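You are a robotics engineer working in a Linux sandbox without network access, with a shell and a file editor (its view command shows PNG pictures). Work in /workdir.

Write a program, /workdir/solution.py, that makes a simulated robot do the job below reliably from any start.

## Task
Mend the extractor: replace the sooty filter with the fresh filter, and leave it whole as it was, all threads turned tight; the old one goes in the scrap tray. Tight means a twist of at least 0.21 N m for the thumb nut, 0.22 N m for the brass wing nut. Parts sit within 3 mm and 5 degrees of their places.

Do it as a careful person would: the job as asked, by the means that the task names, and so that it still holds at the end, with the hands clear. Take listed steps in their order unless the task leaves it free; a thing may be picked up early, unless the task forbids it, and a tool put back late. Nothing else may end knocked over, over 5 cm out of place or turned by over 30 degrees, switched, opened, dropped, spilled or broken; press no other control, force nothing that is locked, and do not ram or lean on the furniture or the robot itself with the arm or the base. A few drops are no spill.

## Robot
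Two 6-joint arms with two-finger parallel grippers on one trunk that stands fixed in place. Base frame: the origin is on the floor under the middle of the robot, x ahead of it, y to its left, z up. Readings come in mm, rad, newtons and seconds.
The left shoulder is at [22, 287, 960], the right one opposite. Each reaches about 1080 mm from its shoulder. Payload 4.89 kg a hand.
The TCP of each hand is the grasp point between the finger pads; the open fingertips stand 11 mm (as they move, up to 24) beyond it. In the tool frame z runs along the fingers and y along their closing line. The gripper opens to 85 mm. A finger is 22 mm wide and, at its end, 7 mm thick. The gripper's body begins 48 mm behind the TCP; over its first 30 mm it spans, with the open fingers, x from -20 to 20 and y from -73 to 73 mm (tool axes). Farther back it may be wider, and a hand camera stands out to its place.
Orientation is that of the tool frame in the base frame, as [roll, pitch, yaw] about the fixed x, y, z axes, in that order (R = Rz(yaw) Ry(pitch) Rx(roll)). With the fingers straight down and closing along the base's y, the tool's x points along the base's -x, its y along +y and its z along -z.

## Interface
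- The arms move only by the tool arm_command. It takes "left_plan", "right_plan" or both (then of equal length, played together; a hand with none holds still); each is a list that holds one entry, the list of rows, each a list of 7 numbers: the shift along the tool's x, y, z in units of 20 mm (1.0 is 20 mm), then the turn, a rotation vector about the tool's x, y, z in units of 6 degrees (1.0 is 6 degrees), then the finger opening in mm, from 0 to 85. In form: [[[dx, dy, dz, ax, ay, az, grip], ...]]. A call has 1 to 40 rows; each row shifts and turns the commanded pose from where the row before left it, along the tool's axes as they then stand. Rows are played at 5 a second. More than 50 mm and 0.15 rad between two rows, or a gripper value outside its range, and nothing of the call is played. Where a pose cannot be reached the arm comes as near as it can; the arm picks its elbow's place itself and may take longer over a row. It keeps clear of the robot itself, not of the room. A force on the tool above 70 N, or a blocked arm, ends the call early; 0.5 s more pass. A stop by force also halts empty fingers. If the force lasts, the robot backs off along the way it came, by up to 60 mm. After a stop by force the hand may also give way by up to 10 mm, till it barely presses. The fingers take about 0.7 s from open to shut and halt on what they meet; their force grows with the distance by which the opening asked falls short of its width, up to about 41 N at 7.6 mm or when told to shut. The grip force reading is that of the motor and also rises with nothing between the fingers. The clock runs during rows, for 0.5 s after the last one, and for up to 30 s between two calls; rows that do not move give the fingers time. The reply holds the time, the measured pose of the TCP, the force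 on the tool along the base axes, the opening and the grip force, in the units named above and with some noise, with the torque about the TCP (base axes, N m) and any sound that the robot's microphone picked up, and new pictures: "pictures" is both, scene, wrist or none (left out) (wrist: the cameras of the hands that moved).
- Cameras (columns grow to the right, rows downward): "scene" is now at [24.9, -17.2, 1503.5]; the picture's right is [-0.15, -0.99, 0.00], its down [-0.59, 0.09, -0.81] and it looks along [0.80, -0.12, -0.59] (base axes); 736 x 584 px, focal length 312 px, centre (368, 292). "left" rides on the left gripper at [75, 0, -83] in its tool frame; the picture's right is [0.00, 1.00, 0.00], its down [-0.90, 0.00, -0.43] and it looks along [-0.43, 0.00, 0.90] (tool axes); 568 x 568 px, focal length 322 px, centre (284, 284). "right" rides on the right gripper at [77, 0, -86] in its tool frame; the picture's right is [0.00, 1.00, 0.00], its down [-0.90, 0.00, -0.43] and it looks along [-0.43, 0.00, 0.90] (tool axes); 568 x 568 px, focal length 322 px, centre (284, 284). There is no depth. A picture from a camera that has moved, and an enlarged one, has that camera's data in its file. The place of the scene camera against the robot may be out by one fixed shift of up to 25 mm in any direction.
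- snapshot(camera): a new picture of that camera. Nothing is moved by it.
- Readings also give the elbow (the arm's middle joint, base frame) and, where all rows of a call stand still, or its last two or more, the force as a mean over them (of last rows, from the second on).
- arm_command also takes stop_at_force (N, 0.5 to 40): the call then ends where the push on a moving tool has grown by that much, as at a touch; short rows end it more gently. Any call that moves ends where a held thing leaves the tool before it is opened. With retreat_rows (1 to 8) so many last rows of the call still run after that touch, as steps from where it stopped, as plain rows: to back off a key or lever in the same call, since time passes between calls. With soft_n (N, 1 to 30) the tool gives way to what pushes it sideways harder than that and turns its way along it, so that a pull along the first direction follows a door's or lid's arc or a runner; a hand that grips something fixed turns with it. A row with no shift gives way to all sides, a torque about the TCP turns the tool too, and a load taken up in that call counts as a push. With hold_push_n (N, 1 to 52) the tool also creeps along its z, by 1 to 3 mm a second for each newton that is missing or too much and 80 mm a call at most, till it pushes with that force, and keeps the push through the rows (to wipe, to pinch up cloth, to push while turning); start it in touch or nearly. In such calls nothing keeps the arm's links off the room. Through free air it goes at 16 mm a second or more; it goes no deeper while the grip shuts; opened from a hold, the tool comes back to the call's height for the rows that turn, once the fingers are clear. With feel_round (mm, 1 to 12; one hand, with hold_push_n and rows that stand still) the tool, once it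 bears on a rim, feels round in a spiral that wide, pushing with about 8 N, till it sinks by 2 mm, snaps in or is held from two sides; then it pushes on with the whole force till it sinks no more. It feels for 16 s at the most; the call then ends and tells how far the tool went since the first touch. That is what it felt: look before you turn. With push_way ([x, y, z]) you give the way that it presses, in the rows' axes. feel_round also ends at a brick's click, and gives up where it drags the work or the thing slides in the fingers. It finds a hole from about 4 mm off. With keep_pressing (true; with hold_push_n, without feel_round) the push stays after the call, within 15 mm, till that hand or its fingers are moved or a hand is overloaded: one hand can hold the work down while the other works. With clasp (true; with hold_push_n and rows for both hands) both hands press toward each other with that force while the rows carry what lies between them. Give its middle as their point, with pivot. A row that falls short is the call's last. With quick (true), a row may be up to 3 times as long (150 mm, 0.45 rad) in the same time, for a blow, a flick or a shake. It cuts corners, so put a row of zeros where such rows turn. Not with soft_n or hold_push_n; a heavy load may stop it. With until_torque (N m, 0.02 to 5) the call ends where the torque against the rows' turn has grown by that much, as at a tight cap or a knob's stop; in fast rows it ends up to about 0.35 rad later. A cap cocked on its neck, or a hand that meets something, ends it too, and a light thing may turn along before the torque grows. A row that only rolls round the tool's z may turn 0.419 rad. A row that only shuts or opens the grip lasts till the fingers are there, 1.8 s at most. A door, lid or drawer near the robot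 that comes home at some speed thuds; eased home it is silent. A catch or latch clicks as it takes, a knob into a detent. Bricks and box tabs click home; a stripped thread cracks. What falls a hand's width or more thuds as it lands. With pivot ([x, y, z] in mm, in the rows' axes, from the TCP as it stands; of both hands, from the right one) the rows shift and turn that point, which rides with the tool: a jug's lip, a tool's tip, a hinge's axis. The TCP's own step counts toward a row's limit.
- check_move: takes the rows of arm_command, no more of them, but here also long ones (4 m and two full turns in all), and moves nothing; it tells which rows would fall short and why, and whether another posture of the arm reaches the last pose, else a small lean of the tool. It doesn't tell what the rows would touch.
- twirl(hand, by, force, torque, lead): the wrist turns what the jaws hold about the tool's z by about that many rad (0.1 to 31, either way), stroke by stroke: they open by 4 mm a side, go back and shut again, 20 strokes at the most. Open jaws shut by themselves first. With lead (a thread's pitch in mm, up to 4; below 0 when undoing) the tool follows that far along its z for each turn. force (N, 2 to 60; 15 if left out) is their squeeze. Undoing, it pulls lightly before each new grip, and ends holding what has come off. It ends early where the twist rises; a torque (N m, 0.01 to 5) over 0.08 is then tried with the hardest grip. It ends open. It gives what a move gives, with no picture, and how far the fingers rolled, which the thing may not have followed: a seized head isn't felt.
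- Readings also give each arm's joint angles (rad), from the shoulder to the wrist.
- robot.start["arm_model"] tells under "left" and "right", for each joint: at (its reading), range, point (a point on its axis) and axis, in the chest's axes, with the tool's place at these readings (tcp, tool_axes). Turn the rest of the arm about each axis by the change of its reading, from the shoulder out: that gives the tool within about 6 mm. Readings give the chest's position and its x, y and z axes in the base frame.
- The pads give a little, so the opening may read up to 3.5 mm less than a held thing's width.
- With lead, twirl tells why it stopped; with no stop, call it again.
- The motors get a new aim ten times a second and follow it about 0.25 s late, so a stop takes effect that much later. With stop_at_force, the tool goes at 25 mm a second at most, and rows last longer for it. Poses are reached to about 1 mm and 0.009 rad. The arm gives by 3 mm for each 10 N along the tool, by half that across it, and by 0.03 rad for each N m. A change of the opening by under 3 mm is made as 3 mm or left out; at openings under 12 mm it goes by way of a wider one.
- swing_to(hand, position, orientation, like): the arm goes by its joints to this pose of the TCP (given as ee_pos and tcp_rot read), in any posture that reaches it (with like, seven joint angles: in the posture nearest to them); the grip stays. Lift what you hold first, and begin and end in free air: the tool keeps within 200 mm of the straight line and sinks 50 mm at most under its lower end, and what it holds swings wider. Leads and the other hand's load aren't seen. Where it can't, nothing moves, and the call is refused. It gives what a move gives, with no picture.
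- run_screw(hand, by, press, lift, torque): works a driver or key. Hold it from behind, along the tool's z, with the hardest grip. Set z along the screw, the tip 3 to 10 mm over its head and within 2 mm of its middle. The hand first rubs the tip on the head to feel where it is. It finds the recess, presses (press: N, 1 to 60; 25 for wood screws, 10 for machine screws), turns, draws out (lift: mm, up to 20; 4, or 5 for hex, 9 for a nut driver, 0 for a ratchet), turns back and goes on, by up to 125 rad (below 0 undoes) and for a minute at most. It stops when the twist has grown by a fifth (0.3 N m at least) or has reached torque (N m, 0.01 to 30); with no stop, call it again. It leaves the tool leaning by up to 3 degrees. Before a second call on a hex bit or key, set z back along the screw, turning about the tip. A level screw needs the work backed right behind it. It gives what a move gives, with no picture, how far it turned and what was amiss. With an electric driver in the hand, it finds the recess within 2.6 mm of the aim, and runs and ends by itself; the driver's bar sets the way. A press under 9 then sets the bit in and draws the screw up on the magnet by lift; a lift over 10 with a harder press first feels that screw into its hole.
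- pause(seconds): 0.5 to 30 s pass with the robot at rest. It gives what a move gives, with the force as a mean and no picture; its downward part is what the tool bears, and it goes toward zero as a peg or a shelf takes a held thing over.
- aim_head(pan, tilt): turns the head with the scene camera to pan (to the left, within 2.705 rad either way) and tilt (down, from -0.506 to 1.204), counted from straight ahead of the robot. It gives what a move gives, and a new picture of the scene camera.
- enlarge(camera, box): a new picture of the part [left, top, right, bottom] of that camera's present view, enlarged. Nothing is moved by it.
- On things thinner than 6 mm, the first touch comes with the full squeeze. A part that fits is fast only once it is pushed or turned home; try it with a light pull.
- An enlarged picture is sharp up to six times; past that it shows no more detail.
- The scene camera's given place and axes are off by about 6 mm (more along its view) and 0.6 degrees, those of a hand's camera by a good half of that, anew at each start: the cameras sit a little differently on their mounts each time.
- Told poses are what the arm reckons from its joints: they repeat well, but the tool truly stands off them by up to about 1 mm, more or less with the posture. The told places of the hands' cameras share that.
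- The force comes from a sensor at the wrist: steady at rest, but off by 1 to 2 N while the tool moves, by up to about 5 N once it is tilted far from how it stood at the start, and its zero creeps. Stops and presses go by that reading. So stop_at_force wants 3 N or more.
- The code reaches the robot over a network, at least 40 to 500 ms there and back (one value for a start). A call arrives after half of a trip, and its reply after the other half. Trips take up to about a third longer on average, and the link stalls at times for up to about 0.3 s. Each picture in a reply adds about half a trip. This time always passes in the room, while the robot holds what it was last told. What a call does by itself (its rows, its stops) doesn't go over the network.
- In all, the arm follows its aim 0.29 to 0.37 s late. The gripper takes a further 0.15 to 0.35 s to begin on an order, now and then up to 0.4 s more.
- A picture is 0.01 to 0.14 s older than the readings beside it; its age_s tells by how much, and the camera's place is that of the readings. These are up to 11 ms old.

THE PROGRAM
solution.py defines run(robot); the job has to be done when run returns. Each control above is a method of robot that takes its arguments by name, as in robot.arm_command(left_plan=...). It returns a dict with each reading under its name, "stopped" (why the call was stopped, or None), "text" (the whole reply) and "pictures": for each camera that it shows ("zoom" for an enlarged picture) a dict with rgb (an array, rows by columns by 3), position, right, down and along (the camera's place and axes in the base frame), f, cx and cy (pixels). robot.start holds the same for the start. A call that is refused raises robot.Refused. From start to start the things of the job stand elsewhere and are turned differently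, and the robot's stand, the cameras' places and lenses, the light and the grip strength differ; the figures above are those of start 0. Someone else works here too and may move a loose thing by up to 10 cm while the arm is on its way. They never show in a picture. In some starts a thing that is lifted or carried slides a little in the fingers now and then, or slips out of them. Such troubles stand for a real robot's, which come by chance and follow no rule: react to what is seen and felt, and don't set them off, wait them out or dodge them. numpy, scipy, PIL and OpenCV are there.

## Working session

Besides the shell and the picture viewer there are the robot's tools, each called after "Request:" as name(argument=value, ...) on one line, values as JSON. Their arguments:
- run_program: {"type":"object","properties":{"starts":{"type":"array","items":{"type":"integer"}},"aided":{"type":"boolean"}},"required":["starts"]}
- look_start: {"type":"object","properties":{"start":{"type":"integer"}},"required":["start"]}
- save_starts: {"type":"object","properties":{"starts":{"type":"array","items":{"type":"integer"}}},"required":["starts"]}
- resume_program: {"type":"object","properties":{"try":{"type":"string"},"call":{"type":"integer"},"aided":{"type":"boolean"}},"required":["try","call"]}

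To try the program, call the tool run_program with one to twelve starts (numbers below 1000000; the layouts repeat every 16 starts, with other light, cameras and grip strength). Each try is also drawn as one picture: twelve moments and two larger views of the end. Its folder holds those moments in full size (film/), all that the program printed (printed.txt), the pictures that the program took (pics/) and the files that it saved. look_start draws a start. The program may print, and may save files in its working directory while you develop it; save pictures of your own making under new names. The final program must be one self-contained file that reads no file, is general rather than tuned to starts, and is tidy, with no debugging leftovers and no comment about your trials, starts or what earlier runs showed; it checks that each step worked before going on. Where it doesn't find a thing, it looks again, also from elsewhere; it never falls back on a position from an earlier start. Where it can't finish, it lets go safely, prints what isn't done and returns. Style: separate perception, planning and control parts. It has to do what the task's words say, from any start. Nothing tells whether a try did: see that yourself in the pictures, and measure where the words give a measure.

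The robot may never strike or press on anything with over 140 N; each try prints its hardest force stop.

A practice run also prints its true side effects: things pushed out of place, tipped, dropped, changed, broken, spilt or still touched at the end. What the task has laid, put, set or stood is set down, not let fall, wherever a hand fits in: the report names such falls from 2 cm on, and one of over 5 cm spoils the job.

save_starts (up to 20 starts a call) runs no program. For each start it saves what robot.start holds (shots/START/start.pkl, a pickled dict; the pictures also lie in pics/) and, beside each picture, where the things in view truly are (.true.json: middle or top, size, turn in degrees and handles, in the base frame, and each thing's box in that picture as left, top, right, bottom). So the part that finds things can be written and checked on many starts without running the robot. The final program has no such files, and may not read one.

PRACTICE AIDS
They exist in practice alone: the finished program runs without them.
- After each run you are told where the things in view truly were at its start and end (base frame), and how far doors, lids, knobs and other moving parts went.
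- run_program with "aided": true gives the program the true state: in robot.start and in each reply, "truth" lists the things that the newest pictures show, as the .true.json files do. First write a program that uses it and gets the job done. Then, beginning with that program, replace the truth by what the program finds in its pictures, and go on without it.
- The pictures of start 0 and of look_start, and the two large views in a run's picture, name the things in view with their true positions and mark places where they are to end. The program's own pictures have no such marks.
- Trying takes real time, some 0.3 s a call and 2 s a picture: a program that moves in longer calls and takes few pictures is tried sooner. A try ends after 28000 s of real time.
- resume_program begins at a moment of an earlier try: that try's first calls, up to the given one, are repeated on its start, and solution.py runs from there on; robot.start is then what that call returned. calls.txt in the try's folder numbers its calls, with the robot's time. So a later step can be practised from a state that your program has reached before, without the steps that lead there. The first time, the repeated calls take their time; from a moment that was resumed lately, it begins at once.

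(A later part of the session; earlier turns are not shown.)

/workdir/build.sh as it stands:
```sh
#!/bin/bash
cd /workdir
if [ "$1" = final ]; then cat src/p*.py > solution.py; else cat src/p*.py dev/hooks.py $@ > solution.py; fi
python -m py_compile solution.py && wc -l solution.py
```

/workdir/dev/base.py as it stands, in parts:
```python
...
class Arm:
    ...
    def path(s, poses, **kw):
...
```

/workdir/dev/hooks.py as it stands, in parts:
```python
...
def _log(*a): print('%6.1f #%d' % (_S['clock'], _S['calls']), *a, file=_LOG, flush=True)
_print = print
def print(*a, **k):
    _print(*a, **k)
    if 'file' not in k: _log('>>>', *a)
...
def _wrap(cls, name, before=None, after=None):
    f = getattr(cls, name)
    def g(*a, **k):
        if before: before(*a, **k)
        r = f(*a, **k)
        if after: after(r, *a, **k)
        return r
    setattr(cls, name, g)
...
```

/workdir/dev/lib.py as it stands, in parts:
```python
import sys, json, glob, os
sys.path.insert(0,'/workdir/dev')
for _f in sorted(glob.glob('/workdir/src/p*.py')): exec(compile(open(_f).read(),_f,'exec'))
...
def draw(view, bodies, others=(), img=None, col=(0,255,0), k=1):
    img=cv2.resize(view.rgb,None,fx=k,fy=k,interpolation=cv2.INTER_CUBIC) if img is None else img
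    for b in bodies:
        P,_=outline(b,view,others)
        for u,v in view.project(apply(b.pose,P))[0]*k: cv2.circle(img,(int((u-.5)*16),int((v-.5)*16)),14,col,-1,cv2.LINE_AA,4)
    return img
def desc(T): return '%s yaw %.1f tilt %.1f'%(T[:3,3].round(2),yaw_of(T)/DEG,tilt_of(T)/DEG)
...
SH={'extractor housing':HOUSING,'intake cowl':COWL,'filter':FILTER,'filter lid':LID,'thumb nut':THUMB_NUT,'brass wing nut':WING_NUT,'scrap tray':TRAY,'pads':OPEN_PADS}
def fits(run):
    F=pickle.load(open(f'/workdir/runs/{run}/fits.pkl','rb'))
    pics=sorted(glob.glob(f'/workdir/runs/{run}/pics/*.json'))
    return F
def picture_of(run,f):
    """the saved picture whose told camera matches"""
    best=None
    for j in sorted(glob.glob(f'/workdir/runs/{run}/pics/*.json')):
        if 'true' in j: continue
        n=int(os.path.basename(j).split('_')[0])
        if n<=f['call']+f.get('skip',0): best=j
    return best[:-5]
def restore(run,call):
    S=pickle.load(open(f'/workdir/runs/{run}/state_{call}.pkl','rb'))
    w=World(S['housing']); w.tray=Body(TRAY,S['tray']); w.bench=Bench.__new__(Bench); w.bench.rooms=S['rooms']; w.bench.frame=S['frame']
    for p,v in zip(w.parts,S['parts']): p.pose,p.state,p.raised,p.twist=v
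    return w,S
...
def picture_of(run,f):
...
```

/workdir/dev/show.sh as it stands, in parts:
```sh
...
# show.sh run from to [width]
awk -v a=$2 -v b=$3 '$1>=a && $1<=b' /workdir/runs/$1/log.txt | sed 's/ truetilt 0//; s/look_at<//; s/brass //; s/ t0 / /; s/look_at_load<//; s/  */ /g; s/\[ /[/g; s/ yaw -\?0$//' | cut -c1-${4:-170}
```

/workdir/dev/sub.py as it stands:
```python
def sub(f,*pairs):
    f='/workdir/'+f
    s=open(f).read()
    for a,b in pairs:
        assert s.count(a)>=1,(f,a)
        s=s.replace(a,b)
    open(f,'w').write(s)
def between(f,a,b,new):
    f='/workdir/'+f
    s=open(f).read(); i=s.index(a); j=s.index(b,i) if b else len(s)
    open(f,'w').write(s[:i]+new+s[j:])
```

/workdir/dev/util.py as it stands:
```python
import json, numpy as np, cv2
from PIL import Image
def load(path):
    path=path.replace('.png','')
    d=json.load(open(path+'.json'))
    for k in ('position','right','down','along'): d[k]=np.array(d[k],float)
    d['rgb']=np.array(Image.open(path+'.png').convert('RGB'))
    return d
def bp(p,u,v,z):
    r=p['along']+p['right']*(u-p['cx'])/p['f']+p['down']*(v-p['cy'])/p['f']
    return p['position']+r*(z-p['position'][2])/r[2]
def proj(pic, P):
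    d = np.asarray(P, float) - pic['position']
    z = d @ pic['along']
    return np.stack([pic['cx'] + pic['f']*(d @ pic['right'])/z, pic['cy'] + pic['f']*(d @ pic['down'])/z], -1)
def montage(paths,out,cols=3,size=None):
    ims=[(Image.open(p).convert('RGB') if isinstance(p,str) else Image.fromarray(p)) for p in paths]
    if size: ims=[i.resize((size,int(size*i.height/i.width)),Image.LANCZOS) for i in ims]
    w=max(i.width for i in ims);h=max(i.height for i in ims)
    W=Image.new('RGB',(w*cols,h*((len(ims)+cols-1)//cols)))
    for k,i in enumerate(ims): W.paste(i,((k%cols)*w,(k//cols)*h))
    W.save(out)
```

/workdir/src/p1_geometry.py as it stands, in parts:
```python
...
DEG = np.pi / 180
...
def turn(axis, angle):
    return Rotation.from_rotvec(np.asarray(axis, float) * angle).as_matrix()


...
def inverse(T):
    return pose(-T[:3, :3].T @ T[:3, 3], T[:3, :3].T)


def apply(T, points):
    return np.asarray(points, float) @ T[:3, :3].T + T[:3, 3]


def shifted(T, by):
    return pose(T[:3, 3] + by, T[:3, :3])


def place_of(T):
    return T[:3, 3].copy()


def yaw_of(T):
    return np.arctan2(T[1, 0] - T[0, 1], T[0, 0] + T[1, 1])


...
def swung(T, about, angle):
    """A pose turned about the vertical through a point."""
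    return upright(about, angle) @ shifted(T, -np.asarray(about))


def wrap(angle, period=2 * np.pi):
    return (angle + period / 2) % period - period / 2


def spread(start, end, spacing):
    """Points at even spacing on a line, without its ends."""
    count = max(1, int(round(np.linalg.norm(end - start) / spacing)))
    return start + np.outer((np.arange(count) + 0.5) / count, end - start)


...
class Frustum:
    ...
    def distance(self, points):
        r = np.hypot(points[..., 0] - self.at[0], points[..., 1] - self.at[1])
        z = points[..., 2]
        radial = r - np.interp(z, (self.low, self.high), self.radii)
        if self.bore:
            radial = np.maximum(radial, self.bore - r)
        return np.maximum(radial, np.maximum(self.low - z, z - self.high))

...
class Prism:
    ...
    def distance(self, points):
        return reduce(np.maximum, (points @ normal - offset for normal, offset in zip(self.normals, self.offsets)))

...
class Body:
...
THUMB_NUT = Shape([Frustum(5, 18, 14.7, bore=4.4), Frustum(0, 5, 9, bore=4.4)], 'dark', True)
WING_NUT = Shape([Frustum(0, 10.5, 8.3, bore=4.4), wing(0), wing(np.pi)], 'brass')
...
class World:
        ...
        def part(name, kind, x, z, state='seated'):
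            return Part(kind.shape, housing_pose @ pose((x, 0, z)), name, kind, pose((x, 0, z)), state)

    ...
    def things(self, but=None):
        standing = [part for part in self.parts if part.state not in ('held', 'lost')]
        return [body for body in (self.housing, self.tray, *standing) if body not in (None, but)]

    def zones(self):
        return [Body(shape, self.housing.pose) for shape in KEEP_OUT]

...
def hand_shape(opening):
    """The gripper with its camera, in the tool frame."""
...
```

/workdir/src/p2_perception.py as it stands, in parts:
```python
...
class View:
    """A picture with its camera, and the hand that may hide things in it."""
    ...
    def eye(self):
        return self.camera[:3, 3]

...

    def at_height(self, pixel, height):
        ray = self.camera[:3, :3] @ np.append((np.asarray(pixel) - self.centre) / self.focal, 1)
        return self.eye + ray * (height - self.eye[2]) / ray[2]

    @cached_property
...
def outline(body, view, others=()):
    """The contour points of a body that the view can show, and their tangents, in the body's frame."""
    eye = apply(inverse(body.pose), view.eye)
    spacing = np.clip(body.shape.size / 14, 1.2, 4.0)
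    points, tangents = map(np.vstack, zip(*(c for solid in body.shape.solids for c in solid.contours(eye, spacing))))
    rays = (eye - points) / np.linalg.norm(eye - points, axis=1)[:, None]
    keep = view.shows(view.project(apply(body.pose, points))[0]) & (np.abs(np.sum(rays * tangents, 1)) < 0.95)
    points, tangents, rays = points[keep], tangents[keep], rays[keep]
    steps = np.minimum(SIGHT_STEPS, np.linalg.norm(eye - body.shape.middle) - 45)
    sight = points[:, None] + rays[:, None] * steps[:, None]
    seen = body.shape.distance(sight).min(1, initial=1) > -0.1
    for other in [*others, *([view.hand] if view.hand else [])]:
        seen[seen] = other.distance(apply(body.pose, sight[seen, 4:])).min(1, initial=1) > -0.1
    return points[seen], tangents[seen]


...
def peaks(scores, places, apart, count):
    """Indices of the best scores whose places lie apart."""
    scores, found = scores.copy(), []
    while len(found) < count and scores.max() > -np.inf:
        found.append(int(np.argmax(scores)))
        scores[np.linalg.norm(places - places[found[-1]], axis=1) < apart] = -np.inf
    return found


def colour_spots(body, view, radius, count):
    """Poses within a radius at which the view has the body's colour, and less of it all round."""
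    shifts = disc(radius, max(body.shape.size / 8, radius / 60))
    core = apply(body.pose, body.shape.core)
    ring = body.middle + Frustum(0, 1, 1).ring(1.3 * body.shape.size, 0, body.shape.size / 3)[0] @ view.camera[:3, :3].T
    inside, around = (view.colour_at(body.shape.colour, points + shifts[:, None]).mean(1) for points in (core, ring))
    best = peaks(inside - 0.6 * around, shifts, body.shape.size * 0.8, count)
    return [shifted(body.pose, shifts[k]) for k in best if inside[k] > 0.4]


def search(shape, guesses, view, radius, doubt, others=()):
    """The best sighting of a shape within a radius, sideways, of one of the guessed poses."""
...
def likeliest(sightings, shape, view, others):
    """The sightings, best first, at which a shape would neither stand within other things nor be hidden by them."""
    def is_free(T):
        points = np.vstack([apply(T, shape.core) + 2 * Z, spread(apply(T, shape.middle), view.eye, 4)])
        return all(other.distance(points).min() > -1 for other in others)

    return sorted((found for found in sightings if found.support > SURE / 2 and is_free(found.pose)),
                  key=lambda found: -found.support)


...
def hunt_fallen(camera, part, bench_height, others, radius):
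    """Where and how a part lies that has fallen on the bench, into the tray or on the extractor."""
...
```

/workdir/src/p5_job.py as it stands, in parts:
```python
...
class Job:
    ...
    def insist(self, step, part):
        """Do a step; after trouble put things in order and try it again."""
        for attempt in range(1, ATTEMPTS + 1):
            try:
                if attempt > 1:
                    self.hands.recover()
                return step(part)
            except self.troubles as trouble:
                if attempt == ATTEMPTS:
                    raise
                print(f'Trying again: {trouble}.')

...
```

View /tmp/m.png

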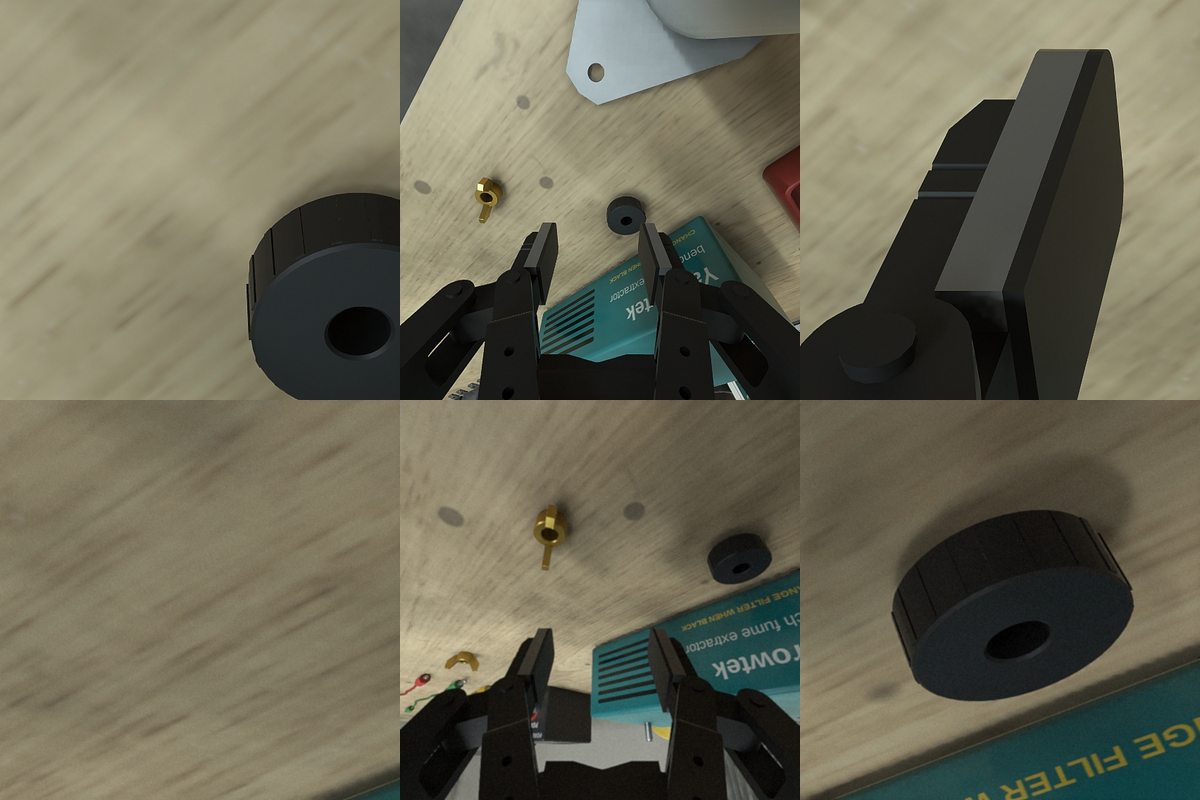

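```bash
cd /workdir; cat > /tmp/e.py <<'EOF'
import sys; sys.path.insert(0,'/workdir/dev')
from sub import sub, between
sub('src/p2_perception.py',
 ('''    """The sightings, best first, at which a shape would neither stand within other things nor be hidden by them."""
    def is_free(T):
        points = np.vstack([apply(T, shape.core) + 2 * Z, spread(apply(T, shape.middle), view.eye, 4)])
        return all(other.distance(points).min() > -1 for other in others)
''','''    """The sightings, best first, at which a shape would neither stand within other things nor be much hidden."""
    def is_free(T):
        core = apply(T, shape.core) + 2 * Z
        far = np.linalg.norm(view.eye - core.mean(0))
        sight = core + np.multiply.outer(np.arange(0, far - 45, 4) / far, view.eye - core)
        blocked = reduce(np.logical_or, (other.distance(sight) < -1 for other in view.hiders(others)), sight[..., 0] > np.inf)
        return not blocked[0].any() and blocked.any(0).mean() < 0.4
'''.replace("reduce(np.logical_or, (other.distance(sight) < -1 for other in view.hiders(others)), sight[..., 0] > np.inf)","view.blocks(sight, others, 1.0)")),
 ('''    for other in [*others, *([view.hand] if view.hand else [])]:
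        seen[seen] = other.distance(apply(body.pose, sight[seen, 4:])).min(1, initial=1) > -0.1
''','''    seen[seen] = ~view.blocks(apply(body.pose, sight[seen, 4:]), others, 0.1).any(1)
'''),
 ('''    def at_height(self, pixel, height):
        ray = self.camera[:3, :3] @ np.append((np.asarray(pixel) - self.centre) / self.focal, 1)
        return self.eye + ray * (height - self.eye[2]) / ray[2]
''','''    def blocks(self, points, others, depth):
        """Which points lie deeper than so much within the hand or other things."""
        found = np.zeros(points.shape[:-1], bool)
        for body in filter(None, (*others, self.hand)):
            found |= body.distance(points) < -depth
        return found
'''),
 ('''def colour_spots(body, view, radius, count):
    """Poses within a radius at which the view has the body's colour, and less of it all round."""
''','''def colour_spots(body, view, radius, count):
    """Poses within a radius, not behind the hand, at which the view has the body's colour and less of it all round."""
'''),
 ('''    best = peaks(inside - 0.6 * around, shifts, body.shape.size * 0.8, count)
    return [shifted(body.pose, shifts[k]) for k in best if inside[k] > 0.4]
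''','''    shifts, scores = shifts[inside > 0.4], (inside - 0.6 * around)[inside > 0.4]
    rays = body.middle + shifts - view.eye
    sight = view.eye + np.multiply.outer(np.arange(45, 150, 4), rays / np.linalg.norm(rays, axis=1)[:, None])
    scores[view.blocks(sight, (), 0).any(0)] = -np.inf
    return [shifted(body.pose, shifts[k]) for k in peaks(scores, shifts, body.shape.size * 0.8, count)]
'''),
 ("while len(found) < count and scores.max() > -np.inf:","while len(found) < count and scores.max(initial=-np.inf) > -np.inf:"))
EOF
python /tmp/e.py; grep -n "at_height" src/* dev/hooks.py; cat > /tmp/t23.py <<'EOF'
import sys; sys.path.insert(0,'/workdir/dev')
from lib import *
import time
run='042_start23'
F=fits(run); f=[f for f in F if f['call']==446][0]
w,S=restore(run,443)
pic=load('/workdir/runs/042_start23/pics/500_zoom')
v=View(pic,f['camera'],Body(hand_shape(round(f['width'])),f['hand']))
class Cam:
    def view(s,place,radius): print('view',place.round(),radius); return v
t=time.time()
T=hunt_fallen(Cam(),w.thumb_nut,w.bench_height,w.things(but=w.thumb_nut),200)
print(desc(T),time.time()-t)
print([place_of(T).round() for T in colour_spots(Body(THUMB_NUT,w.thumb_nut.pose),v,200,10)])
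EOF
OMP_NUM_THREADS=1 python /tmp/t23.py
```

```text
view [629.  48. 899.] 217.4135675967052
view [645.  70. 907.] 32.41356759670522
[645.15  70.14 898.44] yaw 0.0 tilt 0.0 5.780270099639893
[array([642.,  68., 900.]), array([539., 142., 900.]), array([662., 158., 900.]), array([689., 178., 900.]), array([675., 168., 900.]), array([702., 188., 900.]), array([652.,  78., 900.]), array([555., 152., 900.]), array([649., 148., 900.]), array([712., 198., 900.])]
```

```bash
cd /workdir; cat > dev/misplace.py <<'EOF'

# make the program believe that each loose thing is elsewhere, as if someone had moved it
_RNG = np.random.default_rng()
def _mis(s, step, part):
    w = s.world
    body = w.tray if step.__name__ == 'scrap' else part if part.state == 'loose' else None
    if body is None: return
    for _ in range(300):
        T = swung(shifted(body.pose, _RNG.uniform(12, 100) * turn(Z, _RNG.uniform(0, 7))[:, 0]), place_of(body.pose), _RNG.uniform(-.4, .4))
        pts = apply(T, body.shape.skin); ab = apply(inverse(w.housing.pose), pts)
        if ab[:, 1].min() > -258 and ab[:, 0].min() > -330 and ab[:, 0].max() < 370 and ab[:, 1].max() < 100 and all(o.distance(pts).min() > 30 for o in [*w.things(but=body), *w.zones()]):
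            _log('DROPPED (believed moved)', getattr(body, 'name', 'tray'), (T - body.pose)[:2, 3]); body.pose = T; return
_wrap(Job, 'insist', _mis)
print = lambda *a, **k: _print(*a, **k) if 'file' in k or str(a[0])[:3] in ('END', 'CRA', 'Sto') else _log('>>>', *a)
EOF
./build.sh dev/misplace.py
```

```text
1954 solution.py
```

Request:
run_program(starts=[5,8,9,12,19,30], aided=true)

```text
start 5: the program ran to its end; ended at 1964 s after 767 calls; force stops 0; side effects: none; picture: runs/043_start5/film.png
truly, at the start (base frame, mm): fresh filter middle [539.0, -130.0, 942.0], turned -59.0 degrees; intake cowl middle [698.0, -38.0, 1062.0], turned -45.0 degrees; brass wing nut middle [639.0, 21.0, 990.0], turned -45.0 degrees; brass wing nut middle [757.0, -96.0, 990.0], turned -45.0 degrees; fume scrap top [571.0, 92.0, 904.0], turned 137.0 degrees; scrap tray middle [571.0, 92.0, 915.0], turned 137.0 degrees; leaflet middle [780.0, 255.0, 1020.0], turned -45.0 degrees
truly, at the end (base frame, mm): fresh filter middle [698.0, -39.0, 1018.0], turned -60.0 degrees; intake cowl middle [698.0, -39.0, 1062.0], turned -45.0 degrees; brass wing nut middle [639.0, 21.0, 990.0], turned -30.0 degrees; brass wing nut middle [756.0, -97.0, 990.0], turned -158.0 degrees; sooty filter middle [573.0, 81.0, 946.0], turned -44.0 degrees; fume scrap top [571.0, 92.0, 904.0], turned 137.0 degrees
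truly, parts that move: left workbench drawer slides from 0 (shut) to 415 (open) mm: 0 at the start, 0 to 0 on the way, 0 at the end
END real 1732 pics 187

start 8: the program ran to its end; ended at 2027 s after 783 calls; force stops 0; side effects: none; picture: runs/043_start8/film.png
truly, at the start (base frame, mm): fresh filter middle [684.0, -301.0, 942.0], turned -83.0 degrees; intake cowl middle [698.0, -38.0, 1062.0], turned -45.0 degrees; brass wing nut middle [639.0, 21.0, 990.0], turned -45.0 degrees; brass wing nut middle [757.0, -96.0, 990.0], turned -45.0 degrees; fume scrap top [546.0, 114.0, 904.0], turned -45.0 degrees; scrap tray middle [546.0, 114.0, 915.0], turned -45.0 degrees
truly, at the end (base frame, mm): fresh filter middle [698.0, -38.0, 1018.0], turned -69.0 degrees; intake cowl middle [698.0, -38.0, 1062.0], turned -45.0 degrees; brass wing nut middle [639.0, 21.0, 990.0], turned -31.0 degrees; brass wing nut middle [756.0, -97.0, 990.0], turned -37.0 degrees; sooty filter middle [550.0, 115.0, 946.0], turned -27.0 degrees; fume scrap top [546.0, 114.0, 904.0], turned -45.0 degrees
truly, parts that move: left workbench drawer slides from 0 (shut) to 415 (open) mm: 0 at the start, 0 to 0 on the way, 0 at the end
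END real 1821 pics 186

start 9: the program ran to its end; ended at 1710 s after 747 calls; force stops 0; side effects: none; picture: runs/043_start9/film.png
truly, at the start (base frame, mm): fresh filter middle [763.0, -89.0, 942.0], turned 179.0 degrees; intake cowl middle [627.0, 33.0, 1062.0], turned -45.0 degrees; brass wing nut middle [569.0, 92.0, 990.0], turned -45.0 degrees; brass wing nut middle [686.0, -26.0, 990.0], turned -45.0 degrees; fume scrap top [475.0, 185.0, 904.0], turned -45.0 degrees; scrap tray middle [475.0, 185.0, 915.0], turned -45.0 degrees
truly, at the end (base frame, mm): intake cowl middle [626.0, 33.0, 1062.0], turned -45.0 degrees; brass wing nut middle [568.0, 92.0, 990.0], turned -35.0 degrees; brass wing nut middle [685.0, -26.0, 990.0], turned -39.0 degrees; sooty filter middle [475.0, 186.0, 946.0], turned -31.0 degrees; fume scrap top [475.0, 185.0, 904.0], turned -45.0 degrees
truly, parts that move: left workbench drawer slides from 0 (shut) to 415 (open) mm: 0 at the start, 0 to 0 on the way, 0 at the end
END real 1702 pics 177

start 12: the program ran to its end; ended at 1959 s after 795 calls; force stops 0; side effects: none; picture: runs/043_start12/film.png
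truly, at the start (base frame, mm): fresh filter middle [833.0, -182.0, 942.0], turned 55.0 degrees; intake cowl middle [698.0, -37.0, 1062.0], turned -45.0 degrees; brass wing nut middle [639.0, 21.0, 990.0], turned -45.0 degrees; brass wing nut middle [757.0, -96.0, 990.0], turned -45.0 degrees; fume scrap top [546.0, 115.0, 904.0], turned -45.0 degrees; scrap tray middle [546.0, 115.0, 915.0], turned -45.0 degrees; extractor housing middle [698.0, -37.0, 995.0], turned -45.0 degrees
truly, at the end (base frame, mm): fresh filter middle [698.0, -39.0, 1018.0], turned 53.0 degrees; intake cowl middle [698.0, -38.0, 1062.0], turned -45.0 degrees; brass wing nut middle [639.0, 21.0, 990.0], turned -42.0 degrees; brass wing nut middle [756.0, -97.0, 990.0], turned -157.0 degrees; sooty filter middle [546.0, 114.0, 946.0], turned -31.0 degrees; fume scrap top [546.0, 115.0, 904.0], turned -45.0 degrees
truly, parts that move: left workbench drawer slides from 0 (shut) to 415 (open) mm: 0 at the start, 0 to 0 on the way, 0 at the end
END real 1777 pics 191

start 19: the program ran to its end; ended at 2517 s after 1067 calls; force stops 0; side effects: none; picture: runs/043_start19/film.png
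truly, at the start (base frame, mm): fresh filter middle [813.0, -158.0, 942.0], turned -70.0 degrees; intake cowl middle [769.0, 33.0, 1062.0], turned -45.0 degrees; brass wing nut middle [710.0, 92.0, 990.0], turned -45.0 degrees; brass wing nut middle [827.0, -25.0, 990.0], turned -45.0 degrees; fume scrap top [617.0, 185.0, 904.0], turned -45.0 degrees
truly, at the end (base frame, mm): intake cowl middle [768.0, 31.0, 1062.0], turned -46.0 degrees; brass wing nut middle [710.0, 91.0, 990.0], turned -33.0 degrees; brass wing nut middle [826.0, -28.0, 990.0], turned -93.0 degrees; sooty filter middle [615.0, 185.0, 946.0], turned -47.0 degrees; fume scrap top [617.0, 185.0, 904.0], turned -45.0 degrees
truly, parts that move: left workbench drawer slides from 0 (shut) to 415 (open) mm: 0 at the start, 0 to 0 on the way, 0 at the end
END real 2369 pics 223

start 30: the program ran to its end; ended at 2401 s after 1058 calls; force stops 0; side effects: none; picture: runs/043_start30/film.png
truly, at the start (base frame, mm): fresh filter middle [925.0, -30.0, 942.0], turned 23.0 degrees; intake cowl middle [733.0, 69.0, 1062.0], turned -45.0 degrees; brass wing nut middle [675.0, 127.0, 990.0], turned -45.0 degrees; brass wing nut middle [792.0, 10.0, 990.0], turned -45.0 degrees; fume scrap top [581.0, 221.0, 904.0], turned -45.0 degrees; scrap tray middle [581.0, 221.0, 915.0], turned -45.0 degrees
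truly, at the end (base frame, mm): fresh filter middle [732.0, 67.0, 1018.0], turned 36.0 degrees; intake cowl middle [733.0, 66.0, 1062.0], turned -47.0 degrees; brass wing nut middle [675.0, 126.0, 990.0], turned -24.0 degrees; brass wing nut middle [790.0, 6.0, 990.0], turned -90.0 degrees; sooty filter middle [580.0, 220.0, 946.0], turned -31.0 degrees; fume scrap top [581.0, 221.0, 904.0], turned -45.0 degrees
truly, parts that move: left workbench drawer slides from 0 (shut) to 415 (open) mm: 0 at the start, 0 to 0 on the way, 0 at the end
END real 2307 pics 224
```

```bash
cd /workdir; for s in 5 8 9 12 19 30; do echo "--- $s"; grep "LOCATED\|>>> Try\|hunt<find" runs/043_start$s/log.txt | sed 's/LOCATED //; s/ab \[[^]]*\]//; s/Trying again: //' | cut -c1-135; done; sed -n '/=== scrap/,/=== fit fresh/p' runs/043_start5/log.txt | cut -c1-150 | tail -14
```

```text
--- 5
   5.7 #4    hunt<find_extractor intake cowl p2 sup 0.74 [698.7 -46.2 917.7] y-44 t0 ERR [ 0.7 -8.2 17.7] yaw 1 truetilt 0
 861.0 #330    hunt<find scrap tray p82 sup 0.69 [575.2  76.1 904.6] y-132 t0 ERR [  4.2 -15.9   4.6] yaw -89 truetilt 0
 902.1 #348 fresh filter loose p90 [ 539.8 -129.6  899.9] y-0 t0  true [-0.8 -0.4 -0.4] tilt 0 0.77 0.26
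 961.1 #372 lid loose p99 [373.6   2.2 899.1] y0 t0  true [-1.6 -0.2  0.9] tilt 0 0.74 0.35
1007.1 #394 thumb nut loose p107 [429.1  58.3 901.8] y-0 t0  true [-0.3  0.7 -1.8] tilt 0 0.76 0.37 0.47
1241.6 #488 cowl loose p117 [ 743.9 -307.3  901.3] y-44 t0  true [-0.9  1.3 -1.3] tilt 0 0.75 0.30 0.30 0.31
1322.5 #513 left wing nut loose p126 [ 588.6 -237.2  900.5] y-15 t0  true [-1.6 -0.8 -1. ] tilt 0 0.80 0.30 0.31 0.31 0.27
1643.5 #641 right wing nut loose p156 [444.5 -11.7 900. ] y46 t0  true [-0.5 -0.3 -0.5] tilt 0 0.77 0.25 0.26 0.25 0.26
--- 8
   6.4 #4    hunt<find_extractor intake cowl p2 sup 0.76 [689.  -42.6 911.5] y-44 t0 ERR [-9.  -4.6 11.5] yaw 1 truetilt 0
 871.9 #333    hunt<find scrap tray p83 sup 0.84 [547.5 115.3 898.1] y-45 t0 ERR [ 1.5  1.3 -1.9] yaw -0 truetilt 0
 907.8 #349 fresh filter loose p90 [ 685.8 -300.4  899.8] y0 t0  true [-1.8 -0.6 -0.3] tilt 0 0.76 0.27
1009.4 #392 thumb nut loose p104 [ 784.5 -236.   900.9] y0 t0  true [-0.7 -0.  -0.9] tilt 0 0.77 0.40 0.41
1258.6 #494 cowl loose p114 [474.3 -66.  901.3] y-48 t0  true [-1.3 -0.  -1.3] tilt 0 0.54 0.34 0.37 0.31
1361.1 #521 left wing nut loose p124 [ 572.1 -221.2  898.9] y-15 t0  true [-1.1 -0.8  0.6] tilt 0 0.75 0.25 0.25 0.26 0.30
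1380.8 #525 left wing nut loose p127 [ 524.7 -190.1  899.8] y-16 t0  true [-0.7 -0.9 -0.3] tilt 0 0.79 0.27 0.26 0.29 0.33
1707.2 #654 right wing nut loose p158 [ 644.7 -181.3  899.3] y45 t0  true [-2.7  2.3  0.2] tilt 0 0.73 0.28 0.27 0.28 0.37
--- 9
   6.2 #4    hunt<find_extractor intake cowl p2 sup 0.74 [626.9  39.8 905.6] y-44 t0 ERR [-0.1  6.8  5.6] yaw 1 truetilt 0
 483.5 #216 >>> the cowl slipped out of the fingers.
 487.6 #220 cowl loose p64 [457.4 -47.8 900.9] y-47 t0  true [-0.4 -1.2 -0.9] tilt 0 0.72 0.33 0.34 0.35
 768.5 #313    hunt<find scrap tray p80 sup 0.72 [476.1 188.5 897.5] y-47 t0 ERR [ 1.1  3.5 -2.5] yaw -2 truetilt 0
 801.5 #328 fresh filter loose p86 [764.2 -88.  900.3] y-0 t0  true [-1.2 -1.  -0.8] tilt 0 0.80 0.23
 854.4 #352 lid loose p95 [ 572.3 -132.9  899.6] y-0 t0  true [-1.3 -2.1  0.4] tilt 0 0.74 0.47
 897.3 #375 thumb nut loose p103 [ 685.9 -246.   899.9] y0 t0  true [-1.1 -1.   0.1] tilt 0 0.68 0.54 0.60
1114.2 #473 cowl loose p113 [457.4 -48.2 900.6] y-47 t0  true [-0.4 -0.8 -0.6] tilt 0 0.72 0.29 0.32 0.30
1184.9 #497 left wing nut loose p122 [360.2 107.5 900. ] y-15 t0  true [-1.2 -0.5 -0.5] tilt 0 0.82 0.30 0.26 0.31 0.32
1451.5 #624 right wing nut loose p151 [ 615.7 -175.3  901.2] y15 t0  true [-1.7 -0.7 -1.7] tilt 0 0.83 0.39 0.35 0.39 0.31
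--- 12
   6.4 #4    hunt<find_extractor intake cowl p2 sup 0.82 [709.1 -36.7 917.8] y-44 t0 ERR [11.1  0.3 17.8] yaw 1 truetilt 0
 837.6 #329    hunt<find scrap tray p82 sup 0.87 [547.  111.2 896.5] y-45 t0 ERR [ 1.  -3.8 -3.5] yaw -0 truetilt 0
 870.6 #343 fresh filter loose p88 [ 833.1 -181.9  900. ] y0 t0  true [-0.1 -0.1 -0.5] tilt 0 0.73 0.24
 929.1 #367 lid loose p97 [ 643.7 -209.6  898.2] y-0 t0  true [-0.7  0.6  1.8] tilt 0 0.77 0.41
 978.9 #390 thumb nut loose p105 [ 755.2 -323.   901.5] y0 t0  true [ 0.6 -0.  -1.5] tilt 0 0.76 0.41 0.47
1216.5 #491 cowl loose p115 [ 529.4 -125.6  901.1] y-49 t0  true [ 0.6  0.6 -1.1] tilt 0 0.57 0.32 0.37 0.40
1295.6 #512 >>> the cowl did not stay where it was put.
1300.1 #515 cowl fallen p122 [698.1 -39.4 977.7] y-45 t1  true [ 0.6  0.7 -1.7] tilt 0
1365.8 #540 left wing nut loose p131 [430.5  32.5 900.7] y-15 t0  true [-0.5  0.5 -1.2] tilt 0 0.82 0.27 0.27 0.31 0.30
1660.2 #669 right wing nut loose p160 [ 684.6 -252.1  900.5] y14 t0  true [-0.6  1.1 -1. ] tilt 0 0.81 0.34 0.34 0.38 0.28
--- 19
   6.1 #4    hunt<find_extractor intake cowl p2 sup 0.81 [766.   46.9 911.8] y-44 t0 ERR [-3.  13.9 11.8] yaw 1 truetilt 0
1090.5 #403 fresh filter loose p105 [ 814.6 -157.7  899.6] y-0 t0  true [-1.6 -0.3 -0.1] tilt 0 0.80 0.38
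1149.6 #427 lid loose p114 [ 841.1 -292.4  898.9] y0 t0  true [-1.1  0.4  1.1] tilt 0 0.68 0.37
1196.4 #450 thumb nut fallen p122 [642.6 -94.6 901.7] y-0 t0  true [-0.8  0.6 -1.7] tilt 0 0.77 0.38 0.42
1434.7 #543 cowl loose p132 [520.7  90.6 900.7] y-54 t0  true [ 1.3  1.4 -0.7] tilt 0 0.81 0.38 0.35 0.35
1512.6 #569 left wing nut loose p141 [700.1 -65.4 899.9] y15 t0  true [-1.1  0.4 -0.4] tilt 0 0.83 0.38 0.38 0.38 0.37
1817.2 #696 right wing nut loose p170 [ 674.3 -150.8  899.7] y-69 t0  true [-1.3 -0.2 -0.2] tilt 0 0.80 0.33 0.33 0.33 0.32
--- 30
   6.4 #4    hunt<find_extractor intake cowl p2 sup 0.77 [722.9  68.8 913.8] y-44 t0 ERR [-10.1  -0.2  13.8] yaw 1 truetilt 0
1027.2 #380    hunt<find scrap tray p97 sup 0.83 [578.9 221.3 899.8] y-45 t0 ERR [-2.1  0.3 -0.2] yaw -0 truetilt 0
1063.3 #395 fresh filter loose p103 [925.5 -29.  899. ] y-0 t0  true [-0.5 -1.   0.5] tilt 0 0.78 0.33
1116.5 #419 lid loose p112 [ 799.  -142.9  900.4] y0 t0  true [ 1.  -1.1 -0.4] tilt 0 0.78 0.46
1172.4 #443 thumb nut loose p120 [476.   40.3 900.5] y0 t0  true [-0.2  1.7 -0.5] tilt 0 0.77 0.40 0.45
1396.7 #535 cowl loose p130 [603.  -58.2 901.6] y-46 t0  true [ 1.   0.2 -1.6] tilt 0 0.77 0.33 0.42 0.38
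1469.2 #560 left wing nut loose p139 [475.7  97.5 900.8] y-15 t0  true [ 0.3  0.5 -1.3] tilt 0 0.81 0.26 0.26 0.29 0.26
1740.9 #676 right wing nut loose p169 [ 744.9 -199.8  900.8] y-45 t0  true [ 0.1 -0.2 -1.3] tilt 0 0.79 0.35 0.32 0.31 0.33
 861.0 #330    hunt<find scrap tray p82 sup 0.69 [575.2  76.1 904.6] y-132 t0 ERR [  4.2 -15.9   4.6] yaw -89 truetilt 0
 869.2 #331 travel right [ 350. -450. 1260.] h180 l-0 off 4.4
 875.1 #332 travel left [ 573.6   77.9 1033. ] h153 l14 off 0.6
 875.1 #333    load filter p83 sup 0.79 [576.7  75.8 951.8] y-42 t0 ERR [0.5 1.  0.3] yaw 0 truetilt 1
 875.1 #333    load filter p83 sup 0.79 [576.7  75.8 951.8] y-42 t0 ERR [0.5 1.  0.3] yaw 0 truetilt 1
 875.1 #334    look_at<confirm scrap tray p84 sup 0.74 [572.6  81.2 901.4] y-133 t0 ERR [  1.6 -10.8   1.4] yaw -90 truetilt 0
 879.0 #335 travel left [ 569.5   82.9 1033.9] h152 l14 off 1.4
 879.0 #336    load filter p85 sup 0.79 [573.9  80.9 953.7] y-43 t0 ERR [0.7 1.1 1.2] yaw 0 truetilt 1
 879.0 #336    load filter p85 sup 0.79 [573.9  80.9 953.7] y-43 t0 ERR [0.7 1.1 1.2] yaw 0 truetilt 1
 879.0 #337    look_at<confirm scrap tray p86 sup 0.77 [573.   81.5 902.2] y-133 t0 ERR [  2.  -10.5   2.2] yaw -90 truetilt 0
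 888.0 #340 lower -> -1.4 lat [0.1 0.3] w 57.5
 892.2 #343    look_at<release filter p87 sup 0.65 [572.2  82.4 905.5] y-43 t0 ERR [-0.8  1.4  2. ] yaw 0 truetilt 0
 892.2 #343 DROPPED (believed moved) fresh filter [-16.9 -17.3]
 892.2 #343 === fit fresh filter real 720
```

```bash
cd /workdir; grep -B7 "cowl did not stay" runs/043_start12/log.txt runs/037_start1/log.txt | cut -d- -f2- | cut -c1-170; echo; grep -h "release intake cowl" runs/04[123]_*/log.txt | awk '{print $8}' | sort | tr '\n' ' '; echo; for n in "filter p" "filter lid" "thumb nut" "brass wing"; do echo "$n: $(grep -h "<release $n" runs/04[123]_*/log.txt | sed 's/.* sup //' | cut -c1-4 | sort | head -12 | tr '\n' ' ')"; done;  for c in confirm approach put_on; do echo "$c: $(grep -h "<$c " runs/04[12]_*/log.txt | sed 's/.*<[a-z_]* \(.*\) p[0-9]* sup \(....\).*/\2 \1/' | sort | head -14 | tr '\n' ';')"; done
```

```text
1254.5 #501    load intake cowl p118 sup 0.78 [ 698.4  -39.5 1119.3] y-44 t1 ERR [-0.5  0.1  1.3] yaw -0 truetilt 1
1264.5 #504    load intake cowl p119 sup 0.77 [ 698.9  -39.5 1006.4] y-45 t0 ERR [-0.1 -0.4  1.4] yaw -0 truetilt 0
1264.5 #504    load intake cowl p119 sup 0.77 [ 698.9  -39.5 1006.4] y-45 t0 ERR [-0.1 -0.4  1.4] yaw -0 truetilt 0
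1264.5 #505    look_at<put_on extractor housing p120 sup 0.78 [697.6 -39.2 899.5] y-45 t0 ERR [-0.4 -1.2 -0. ] yaw -0 truetilt 0
1272.0 #508 lower -> 19.0 lat [-0.2  0.3] w 51.7
1290.9 #509 FEEL moved [  4.3   3.7 -15.7] w 51.3
1295.6 #512    look_at<release intake cowl p121 sup 0.73 [698.1 -38.7 976.7] y-46 t0 ERR [-0.9 -0.7  0.7] yaw -1 truetilt 0
runs/043_start12/log.txt:1295.6 #512 >>> Trying again: the cowl did not stay where it was put.
-
1129.5 #478    load intake cowl p107 sup 0.87 [ 697.1   31.9 1007.1] y-45 t0 ERR [0.3 0.3 1.1] yaw 1 truetilt 0
1129.5 #478    load intake cowl p107 sup 0.87 [ 697.1   31.9 1007.3] y-45 t0 ERR [0.3 0.3 1.3] yaw 1 truetilt 0
1129.5 #479    look_at<put_on extractor housing p108 sup 0.97 [694.8  35.9 900.5] y-45 t0 ERR [-3.2  2.9  1. ] yaw -0 truetilt 0
1136.6 #482 lower -> 18.0 lat [-0.2 -0.2] w 51.9
1148.0 #483    !! stopped stopped in row 2 (left hand): it sank and bears again, or is held from two sides; the commanded pose is now the measured one
1148.0 #483 FEEL moved [  3.9  -3.  -18. ] w 51.9
1151.8 #486    look_at<release intake cowl p109 sup 0.86 [697.8  33.1 976.9] y-45 t0 ERR [-0.2  0.1  0.9] yaw -0 truetilt 0
runs/037_start1/log.txt:1151.8 #486 >>> Trying again: the cowl did not stay where it was put.

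0.69 0.70 0.71 0.73 0.73 0.73 0.74 0.74 0.74 0.74 0.75 0.76 0.76 0.76 0.76 0.76 0.76 0.77 0.77 0.77 0.77 0.78 0.78 0.78 0.79 0.79 0.79 0.79 0.80 0.81 0.81 0.81 0.82 0.82 0.83 0.83 0.83 0.84 0.84 0.85 0.85 0.86 0.86 
filter p: 0.59 0.60 0.65 0.66 0.68 0.70 0.70 0.70 0.70 0.71 0.71 0.72 
filter lid: 0.62 0.63 0.63 0.63 0.63 0.64 0.65 0.67 0.68 0.68 0.69 0.71 
thumb nut: 0.73 0.76 0.76 0.76 0.77 0.77 0.77 0.77 0.78 0.78 0.79 0.79 
brass wing: 0.50 0.52 0.53 0.53 0.53 0.53 0.57 0.57 0.61 0.63 0.65 0.67 
confirm: 0.13 thumb nut;0.16 thumb nut;0.17 brass wing nut;0.53 filter lid;0.61 filter lid;0.62 filter lid;0.63 filter lid;0.66 filter lid;0.67 filter;0.67 filter lid;0.69 filter lid;0.69 intake cowl;0.70 filter;0.70 filter lid;
approach: 0.66 filter lid;0.68 filter lid;0.69 filter lid;0.69 filter lid;0.69 filter lid;0.69 filter lid;0.70 filter lid;0.70 filter lid;0.70 filter lid;0.70 filter lid;0.71 filter lid;0.71 filter lid;0.71 filter lid;0.72 filter;
put_on: 0.69 extractor housing;0.70 extractor housing;0.71 extractor housing;0.71 extractor housing;0.73 extractor housing;0.73 extractor housing;0.73 extractor housing;0.74 extractor housing;0.75 extractor housing;0.75 extractor housing;0.75 extractor housing;0.75 extractor housing;0.75 extractor housing;0.75 extractor housing;
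```

```bash
cd /workdir; grep "<release brass wing" runs/04[123]_*/log.txt | awk '$9<0.62 || $10<0.62' | grep "sup 0.5" | cut -c1-150; cat > /tmp/t_w.py <<'EOF'
import sys; sys.path.insert(0,'/workdir/dev')
from lib import *
ims=[]
for r in sorted(glob.glob('/workdir/runs/04[13]_*')):
    run=os.path.basename(r)
    for f in fits(run):
        if f['name']=='brass wing nut' and 'release' in f['caller'] and f['support']<0.58 and len(ims)<6:
            v=View(load(picture_of(run,f)),f['camera'],Body(hand_shape(round(f['width'])),f['hand']))
            ims.append(draw(v,[Body(WING_NUT,f['pose'])],[Body(SH[n],p) for n,p in f['others'] if n in SH]))
montage(ims,'/tmp/m.png',3,400)
EOF
OMP_NUM_THREADS=1 python /tmp/t_w.py
```

```text
runs/041_start195/log.txt:1449.4 #559    look_at<release brass wing nut p128 sup 0.57 [710.   91.2 989. ] y-5 t0 no truth
runs/041_start201/log.txt:1228.1 #489    look_at<release brass wing nut p108 sup 0.52 [566.6  92.1 988.3] y-6 t0 no truth
runs/041_start205/log.txt:1376.2 #599    look_at<release brass wing nut p131 sup 0.50 [686.2 -97.5 987.5] y77 t0 no truth
runs/042_start18/log.txt:1513.3 #641    look_at<release brass wing nut p147 sup 0.53 [685.7 -25.4 987.6] y71 t0 ERR [0.7 0.6 0.1] yaw 9 truetilt 0
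runs/043_start12/log.txt:1717.3 #688    look_at<release brass wing nut p165 sup 0.53 [757.  -95.9 987.4] y66 t0 ERR [ 1.   0.1 -0.1] yaw 9 truetilt 0
runs/043_start19/log.txt: 525.5 #193    look_at<release brass wing nut p56 sup 0.53 [ 672.4 -150.6  899.4] y118 t0 ERR [-0.6  0.4 -0.1] yaw 6 truetilt
runs/043_start8/log.txt:1779.0 #673    look_at<release brass wing nut p163 sup 0.57 [755.2 -97.7 988.2] y165 t0 ERR [-0.8 -0.7  0.7] yaw -5 truetilt 0
runs/043_start9/log.txt:1230.6 #516    look_at<release brass wing nut p127 sup 0.53 [569.3  92.4 987.1] y-2 t0 ERR [ 0.3  0.4 -0.4] yaw 1 truetilt 0
```

View /tmp/m.png

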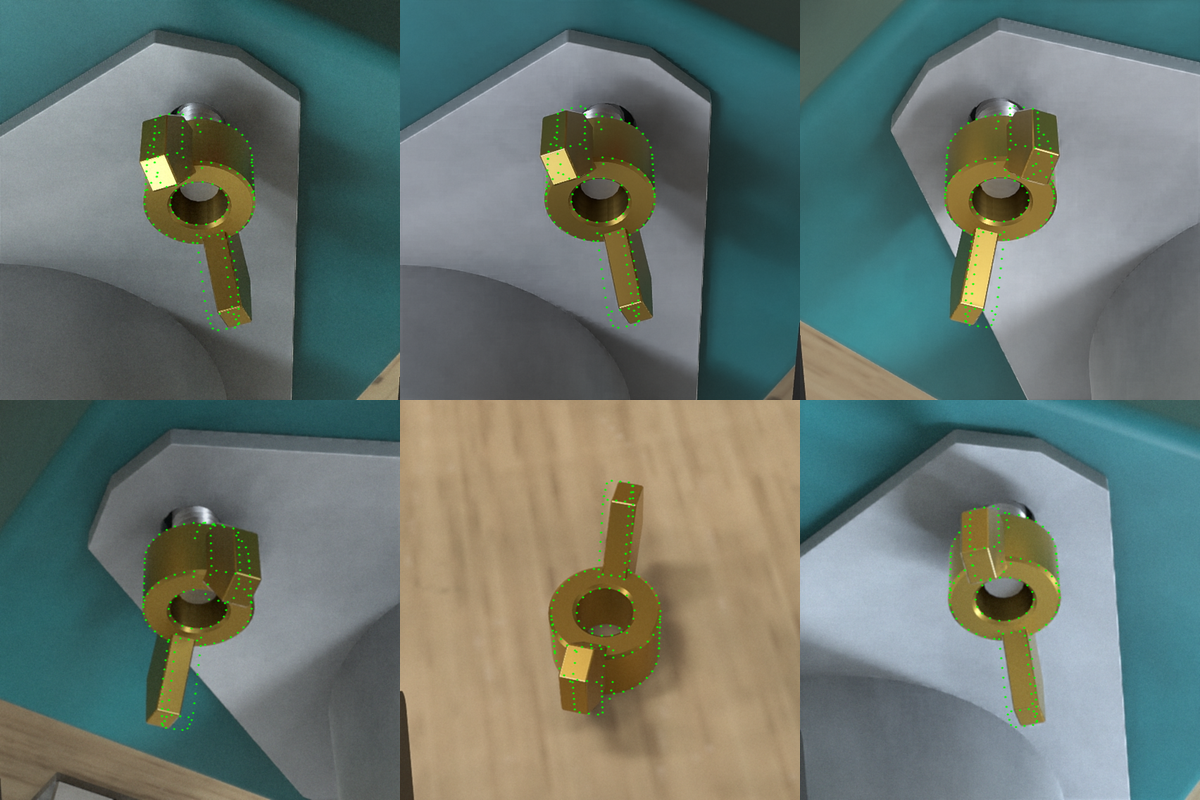

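```bash
cd /workdir; cat > /tmp/t_w.py <<'EOF'
import sys; sys.path.insert(0,'/workdir/dev')
from lib import *
import time
for r in sorted(glob.glob('/workdir/runs/04[13]_*')):
    run=os.path.basename(r)
    for f in fits(run):
        if f['name']=='brass wing nut' and 'look_at<' in f['caller'] and 0.3<f['support']<0.62:
            v=View(load(picture_of(run,f)),f['camera'],Body(hand_shape(round(f['width'])),f['hand']))
            others=[Body(SH[n],p) for n,p in f['others'] if n in SH]; g=f['guesses'][0]; out=[]
            for step in (15,7.5,5):
                t=time.time(); G=[swung(g,place_of(g),a*DEG) for a in np.arange(-90,90,step)]
                s=search(WING_NUT,G,v,f['radius'],f['doubt'],others); out.append('%.2f y%.0f %.1fs'%(s.support,wrap(yaw_of(s.pose),np.pi)/DEG,time.time()-t))
            print(run[4:],f['caller'][8:],'%.2f |'%f['support'],*out,sep='  ')
EOF
OMP_NUM_THREADS=1 timeout 550 python /tmp/t_w.py | head -50
```

```text
start192  look_at_wings  0.49 |  0.49 y27 0.4s  0.81 y23 0.6s  0.81 y23 0.8s
start194  look_at_wings  0.55 |  0.55 y27 0.4s  0.80 y29 0.7s  0.80 y28 0.9s
start194  look_at_wings  0.48 |  0.48 y33 0.4s  0.82 y28 0.7s  0.83 y28 0.9s
start194  look_at_wings  0.44 |  0.44 y23 0.4s  0.83 y28 0.7s  0.84 y28 0.9s
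start194  look_at_wings  0.46 |  0.46 y33 0.4s  0.85 y28 0.6s  0.85 y28 0.9s
start194  look_at_wings  0.52 |  0.52 y62 0.4s  0.83 y57 0.6s  0.83 y57 0.9s
start194  look_at_wings  0.54 |  0.54 y52 0.4s  0.82 y57 0.7s  0.82 y57 0.9s
start194  look_at_wings  0.52 |  0.52 y62 0.4s  0.82 y58 0.7s  0.82 y58 0.9s
start194  look_at_wings  0.53 |  0.53 y-78 0.4s  0.83 y-81 0.7s  0.83 y-81 0.9s
start194  look_at_wings  0.52 |  0.52 y52 0.4s  0.83 y58 0.6s  0.83 y58 0.8s
start194  look_at_wings  0.51 |  0.51 y65 0.4s  0.81 y58 0.6s  0.81 y58 0.8s
start194  look_at_wings  0.50 |  0.50 y64 0.4s  0.84 y57 0.6s  0.84 y57 0.9s
start195  look_at_wings  0.54 |  0.54 y-82 0.4s  0.83 y-89 0.7s  0.83 y-89 0.8s
start195  look_at_wings  0.55 |  0.55 y89 0.4s  0.83 y-89 0.6s  0.83 y-89 0.7s
start195  release  0.57 |  0.57 y-5 0.3s  0.83 y2 0.4s  0.83 y2 0.8s
start195  look_at_wings  0.54 |  0.54 y-83 0.4s  0.83 y-79 0.5s  0.83 y-79 0.7s
start195  look_at_wings  0.58 |  0.58 y68 0.4s  0.86 y73 0.6s  0.86 y73 0.8s
start195  look_at_wings  0.57 |  0.57 y69 0.4s  0.84 y74 0.6s  0.85 y74 0.8s
start195  look_at_wings  0.61 |  0.61 y69 0.4s  0.85 y74 0.6s  0.85 y74 0.8s
start195  look_at_wings  0.59 |  0.59 y69 0.4s  0.85 y74 0.5s  0.85 y74 0.6s
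start195  look_at_wings  0.58 |  0.58 y70 0.4s  0.86 y74 0.6s  0.86 y74 0.7s
start195  look_at_wings  0.61 |  0.61 y72 0.3s  0.85 y74 0.5s  0.85 y74 0.8s
start195  look_at_wings  0.55 |  0.55 y40 0.4s  0.84 y35 0.6s  0.84 y35 0.8s
start195  look_at_wings  0.56 |  0.56 y69 0.4s  0.85 y75 0.6s  0.85 y75 0.8s
start195  look_at_wings  0.58 |  0.58 y72 0.4s  0.84 y75 0.6s  0.84 y75 0.8s
start195  look_at_wings  0.55 |  0.55 y40 0.3s  0.84 y35 0.5s  0.84 y35 0.8s
start195  look_at_wings  0.56 |  0.56 y69 0.4s  0.85 y75 0.5s  0.85 y75 0.6s
start197  look_at_wings  0.51 |  0.51 y15 0.3s  0.77 y22 0.5s  0.77 y22 0.7s
start197  look_at_wings  0.59 |  0.59 y24 0.3s  0.79 y22 0.5s  0.79 y22 0.7s
start198  look_at_wings  0.56 |  0.56 y-76 0.4s  0.85 y-81 0.6s  0.85 y-81 0.8s
start198  look_at_wings  0.58 |  0.58 y60 0.2s  0.87 y58 0.5s  0.87 y58 0.8s
start199  look_at_wings  0.52 |  0.52 y-48 0.4s  0.80 y-51 0.7s  0.82 y-50 0.6s
start199  look_at_wings  0.48 |  0.48 y-58 0.4s  0.80 y-51 0.5s  0.80 y-51 0.8s
start199  look_at_wings  0.48 |  0.48 y-58 0.4s  0.79 y-51 0.6s  0.79 y-51 0.8s
start199  look_at_wings  0.49 |  0.49 y-44 0.4s  0.80 y-51 0.6s  0.80 y-51 0.8s
start199  look_at_wings  0.60 |  0.60 y-88 0.4s  0.81 y-89 0.5s  0.81 y-89 0.8s
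start199  look_at_wings  0.49 |  0.49 y-55 0.4s  0.80 y-51 0.5s  0.80 y-51 0.8s
start199  look_at_wings  0.58 |  0.58 y74 0.4s  0.84 y68 0.5s  0.85 y68 0.8s
start199  look_at_wings  0.62 |  0.62 y72 0.4s  0.82 y70 0.6s  0.82 y70 0.8s
start200  look_at_wings  0.50 |  0.50 y27 0.4s  0.82 y22 0.5s  0.82 y22 0.7s
start201  look_at_wings  0.48 |  0.48 y34 0.3s  0.82 y29 0.5s  0.82 y29 0.7s
start201  look_at_wings  0.54 |  0.54 y24 0.3s  0.84 y28 0.6s  0.84 y28 0.7s
start201  look_at_wings  0.51 |  0.51 y-20 0.4s  0.88 y-13 0.6s  0.87 y-13 0.7s
start201  look_at_wings  0.53 |  0.53 y26 0.4s  0.84 y29 0.5s  0.84 y29 0.6s
start201  look_at_wings  0.54 |  0.54 y26 0.4s  0.84 y29 0.5s  0.84 y29 0.8s
start201  look_at_wings  0.54 |  0.54 y34 0.3s  0.84 y29 0.6s  0.83 y29 0.7s
start201  release  0.52 |  0.52 y-6 0.3s  0.82 y2 0.5s  0.82 y2 0.7s
start201  look_at_wings  0.58 |  0.58 y50 0.4s  0.84 y57 0.5s  0.84 y57 0.7s
start201  look_at_wings  0.56 |  0.56 y-83 0.2s  0.83 y-81 0.4s  0.83 y-81 0.5s
start201  look_at_wings  0.57 |  0.57 y52 0.2s  0.84 y57 0.4s  0.84 y57 0.7sException ignored on flushing sys.stdout:
BrokenPipeError: [Errno 32] Broken pipe
```

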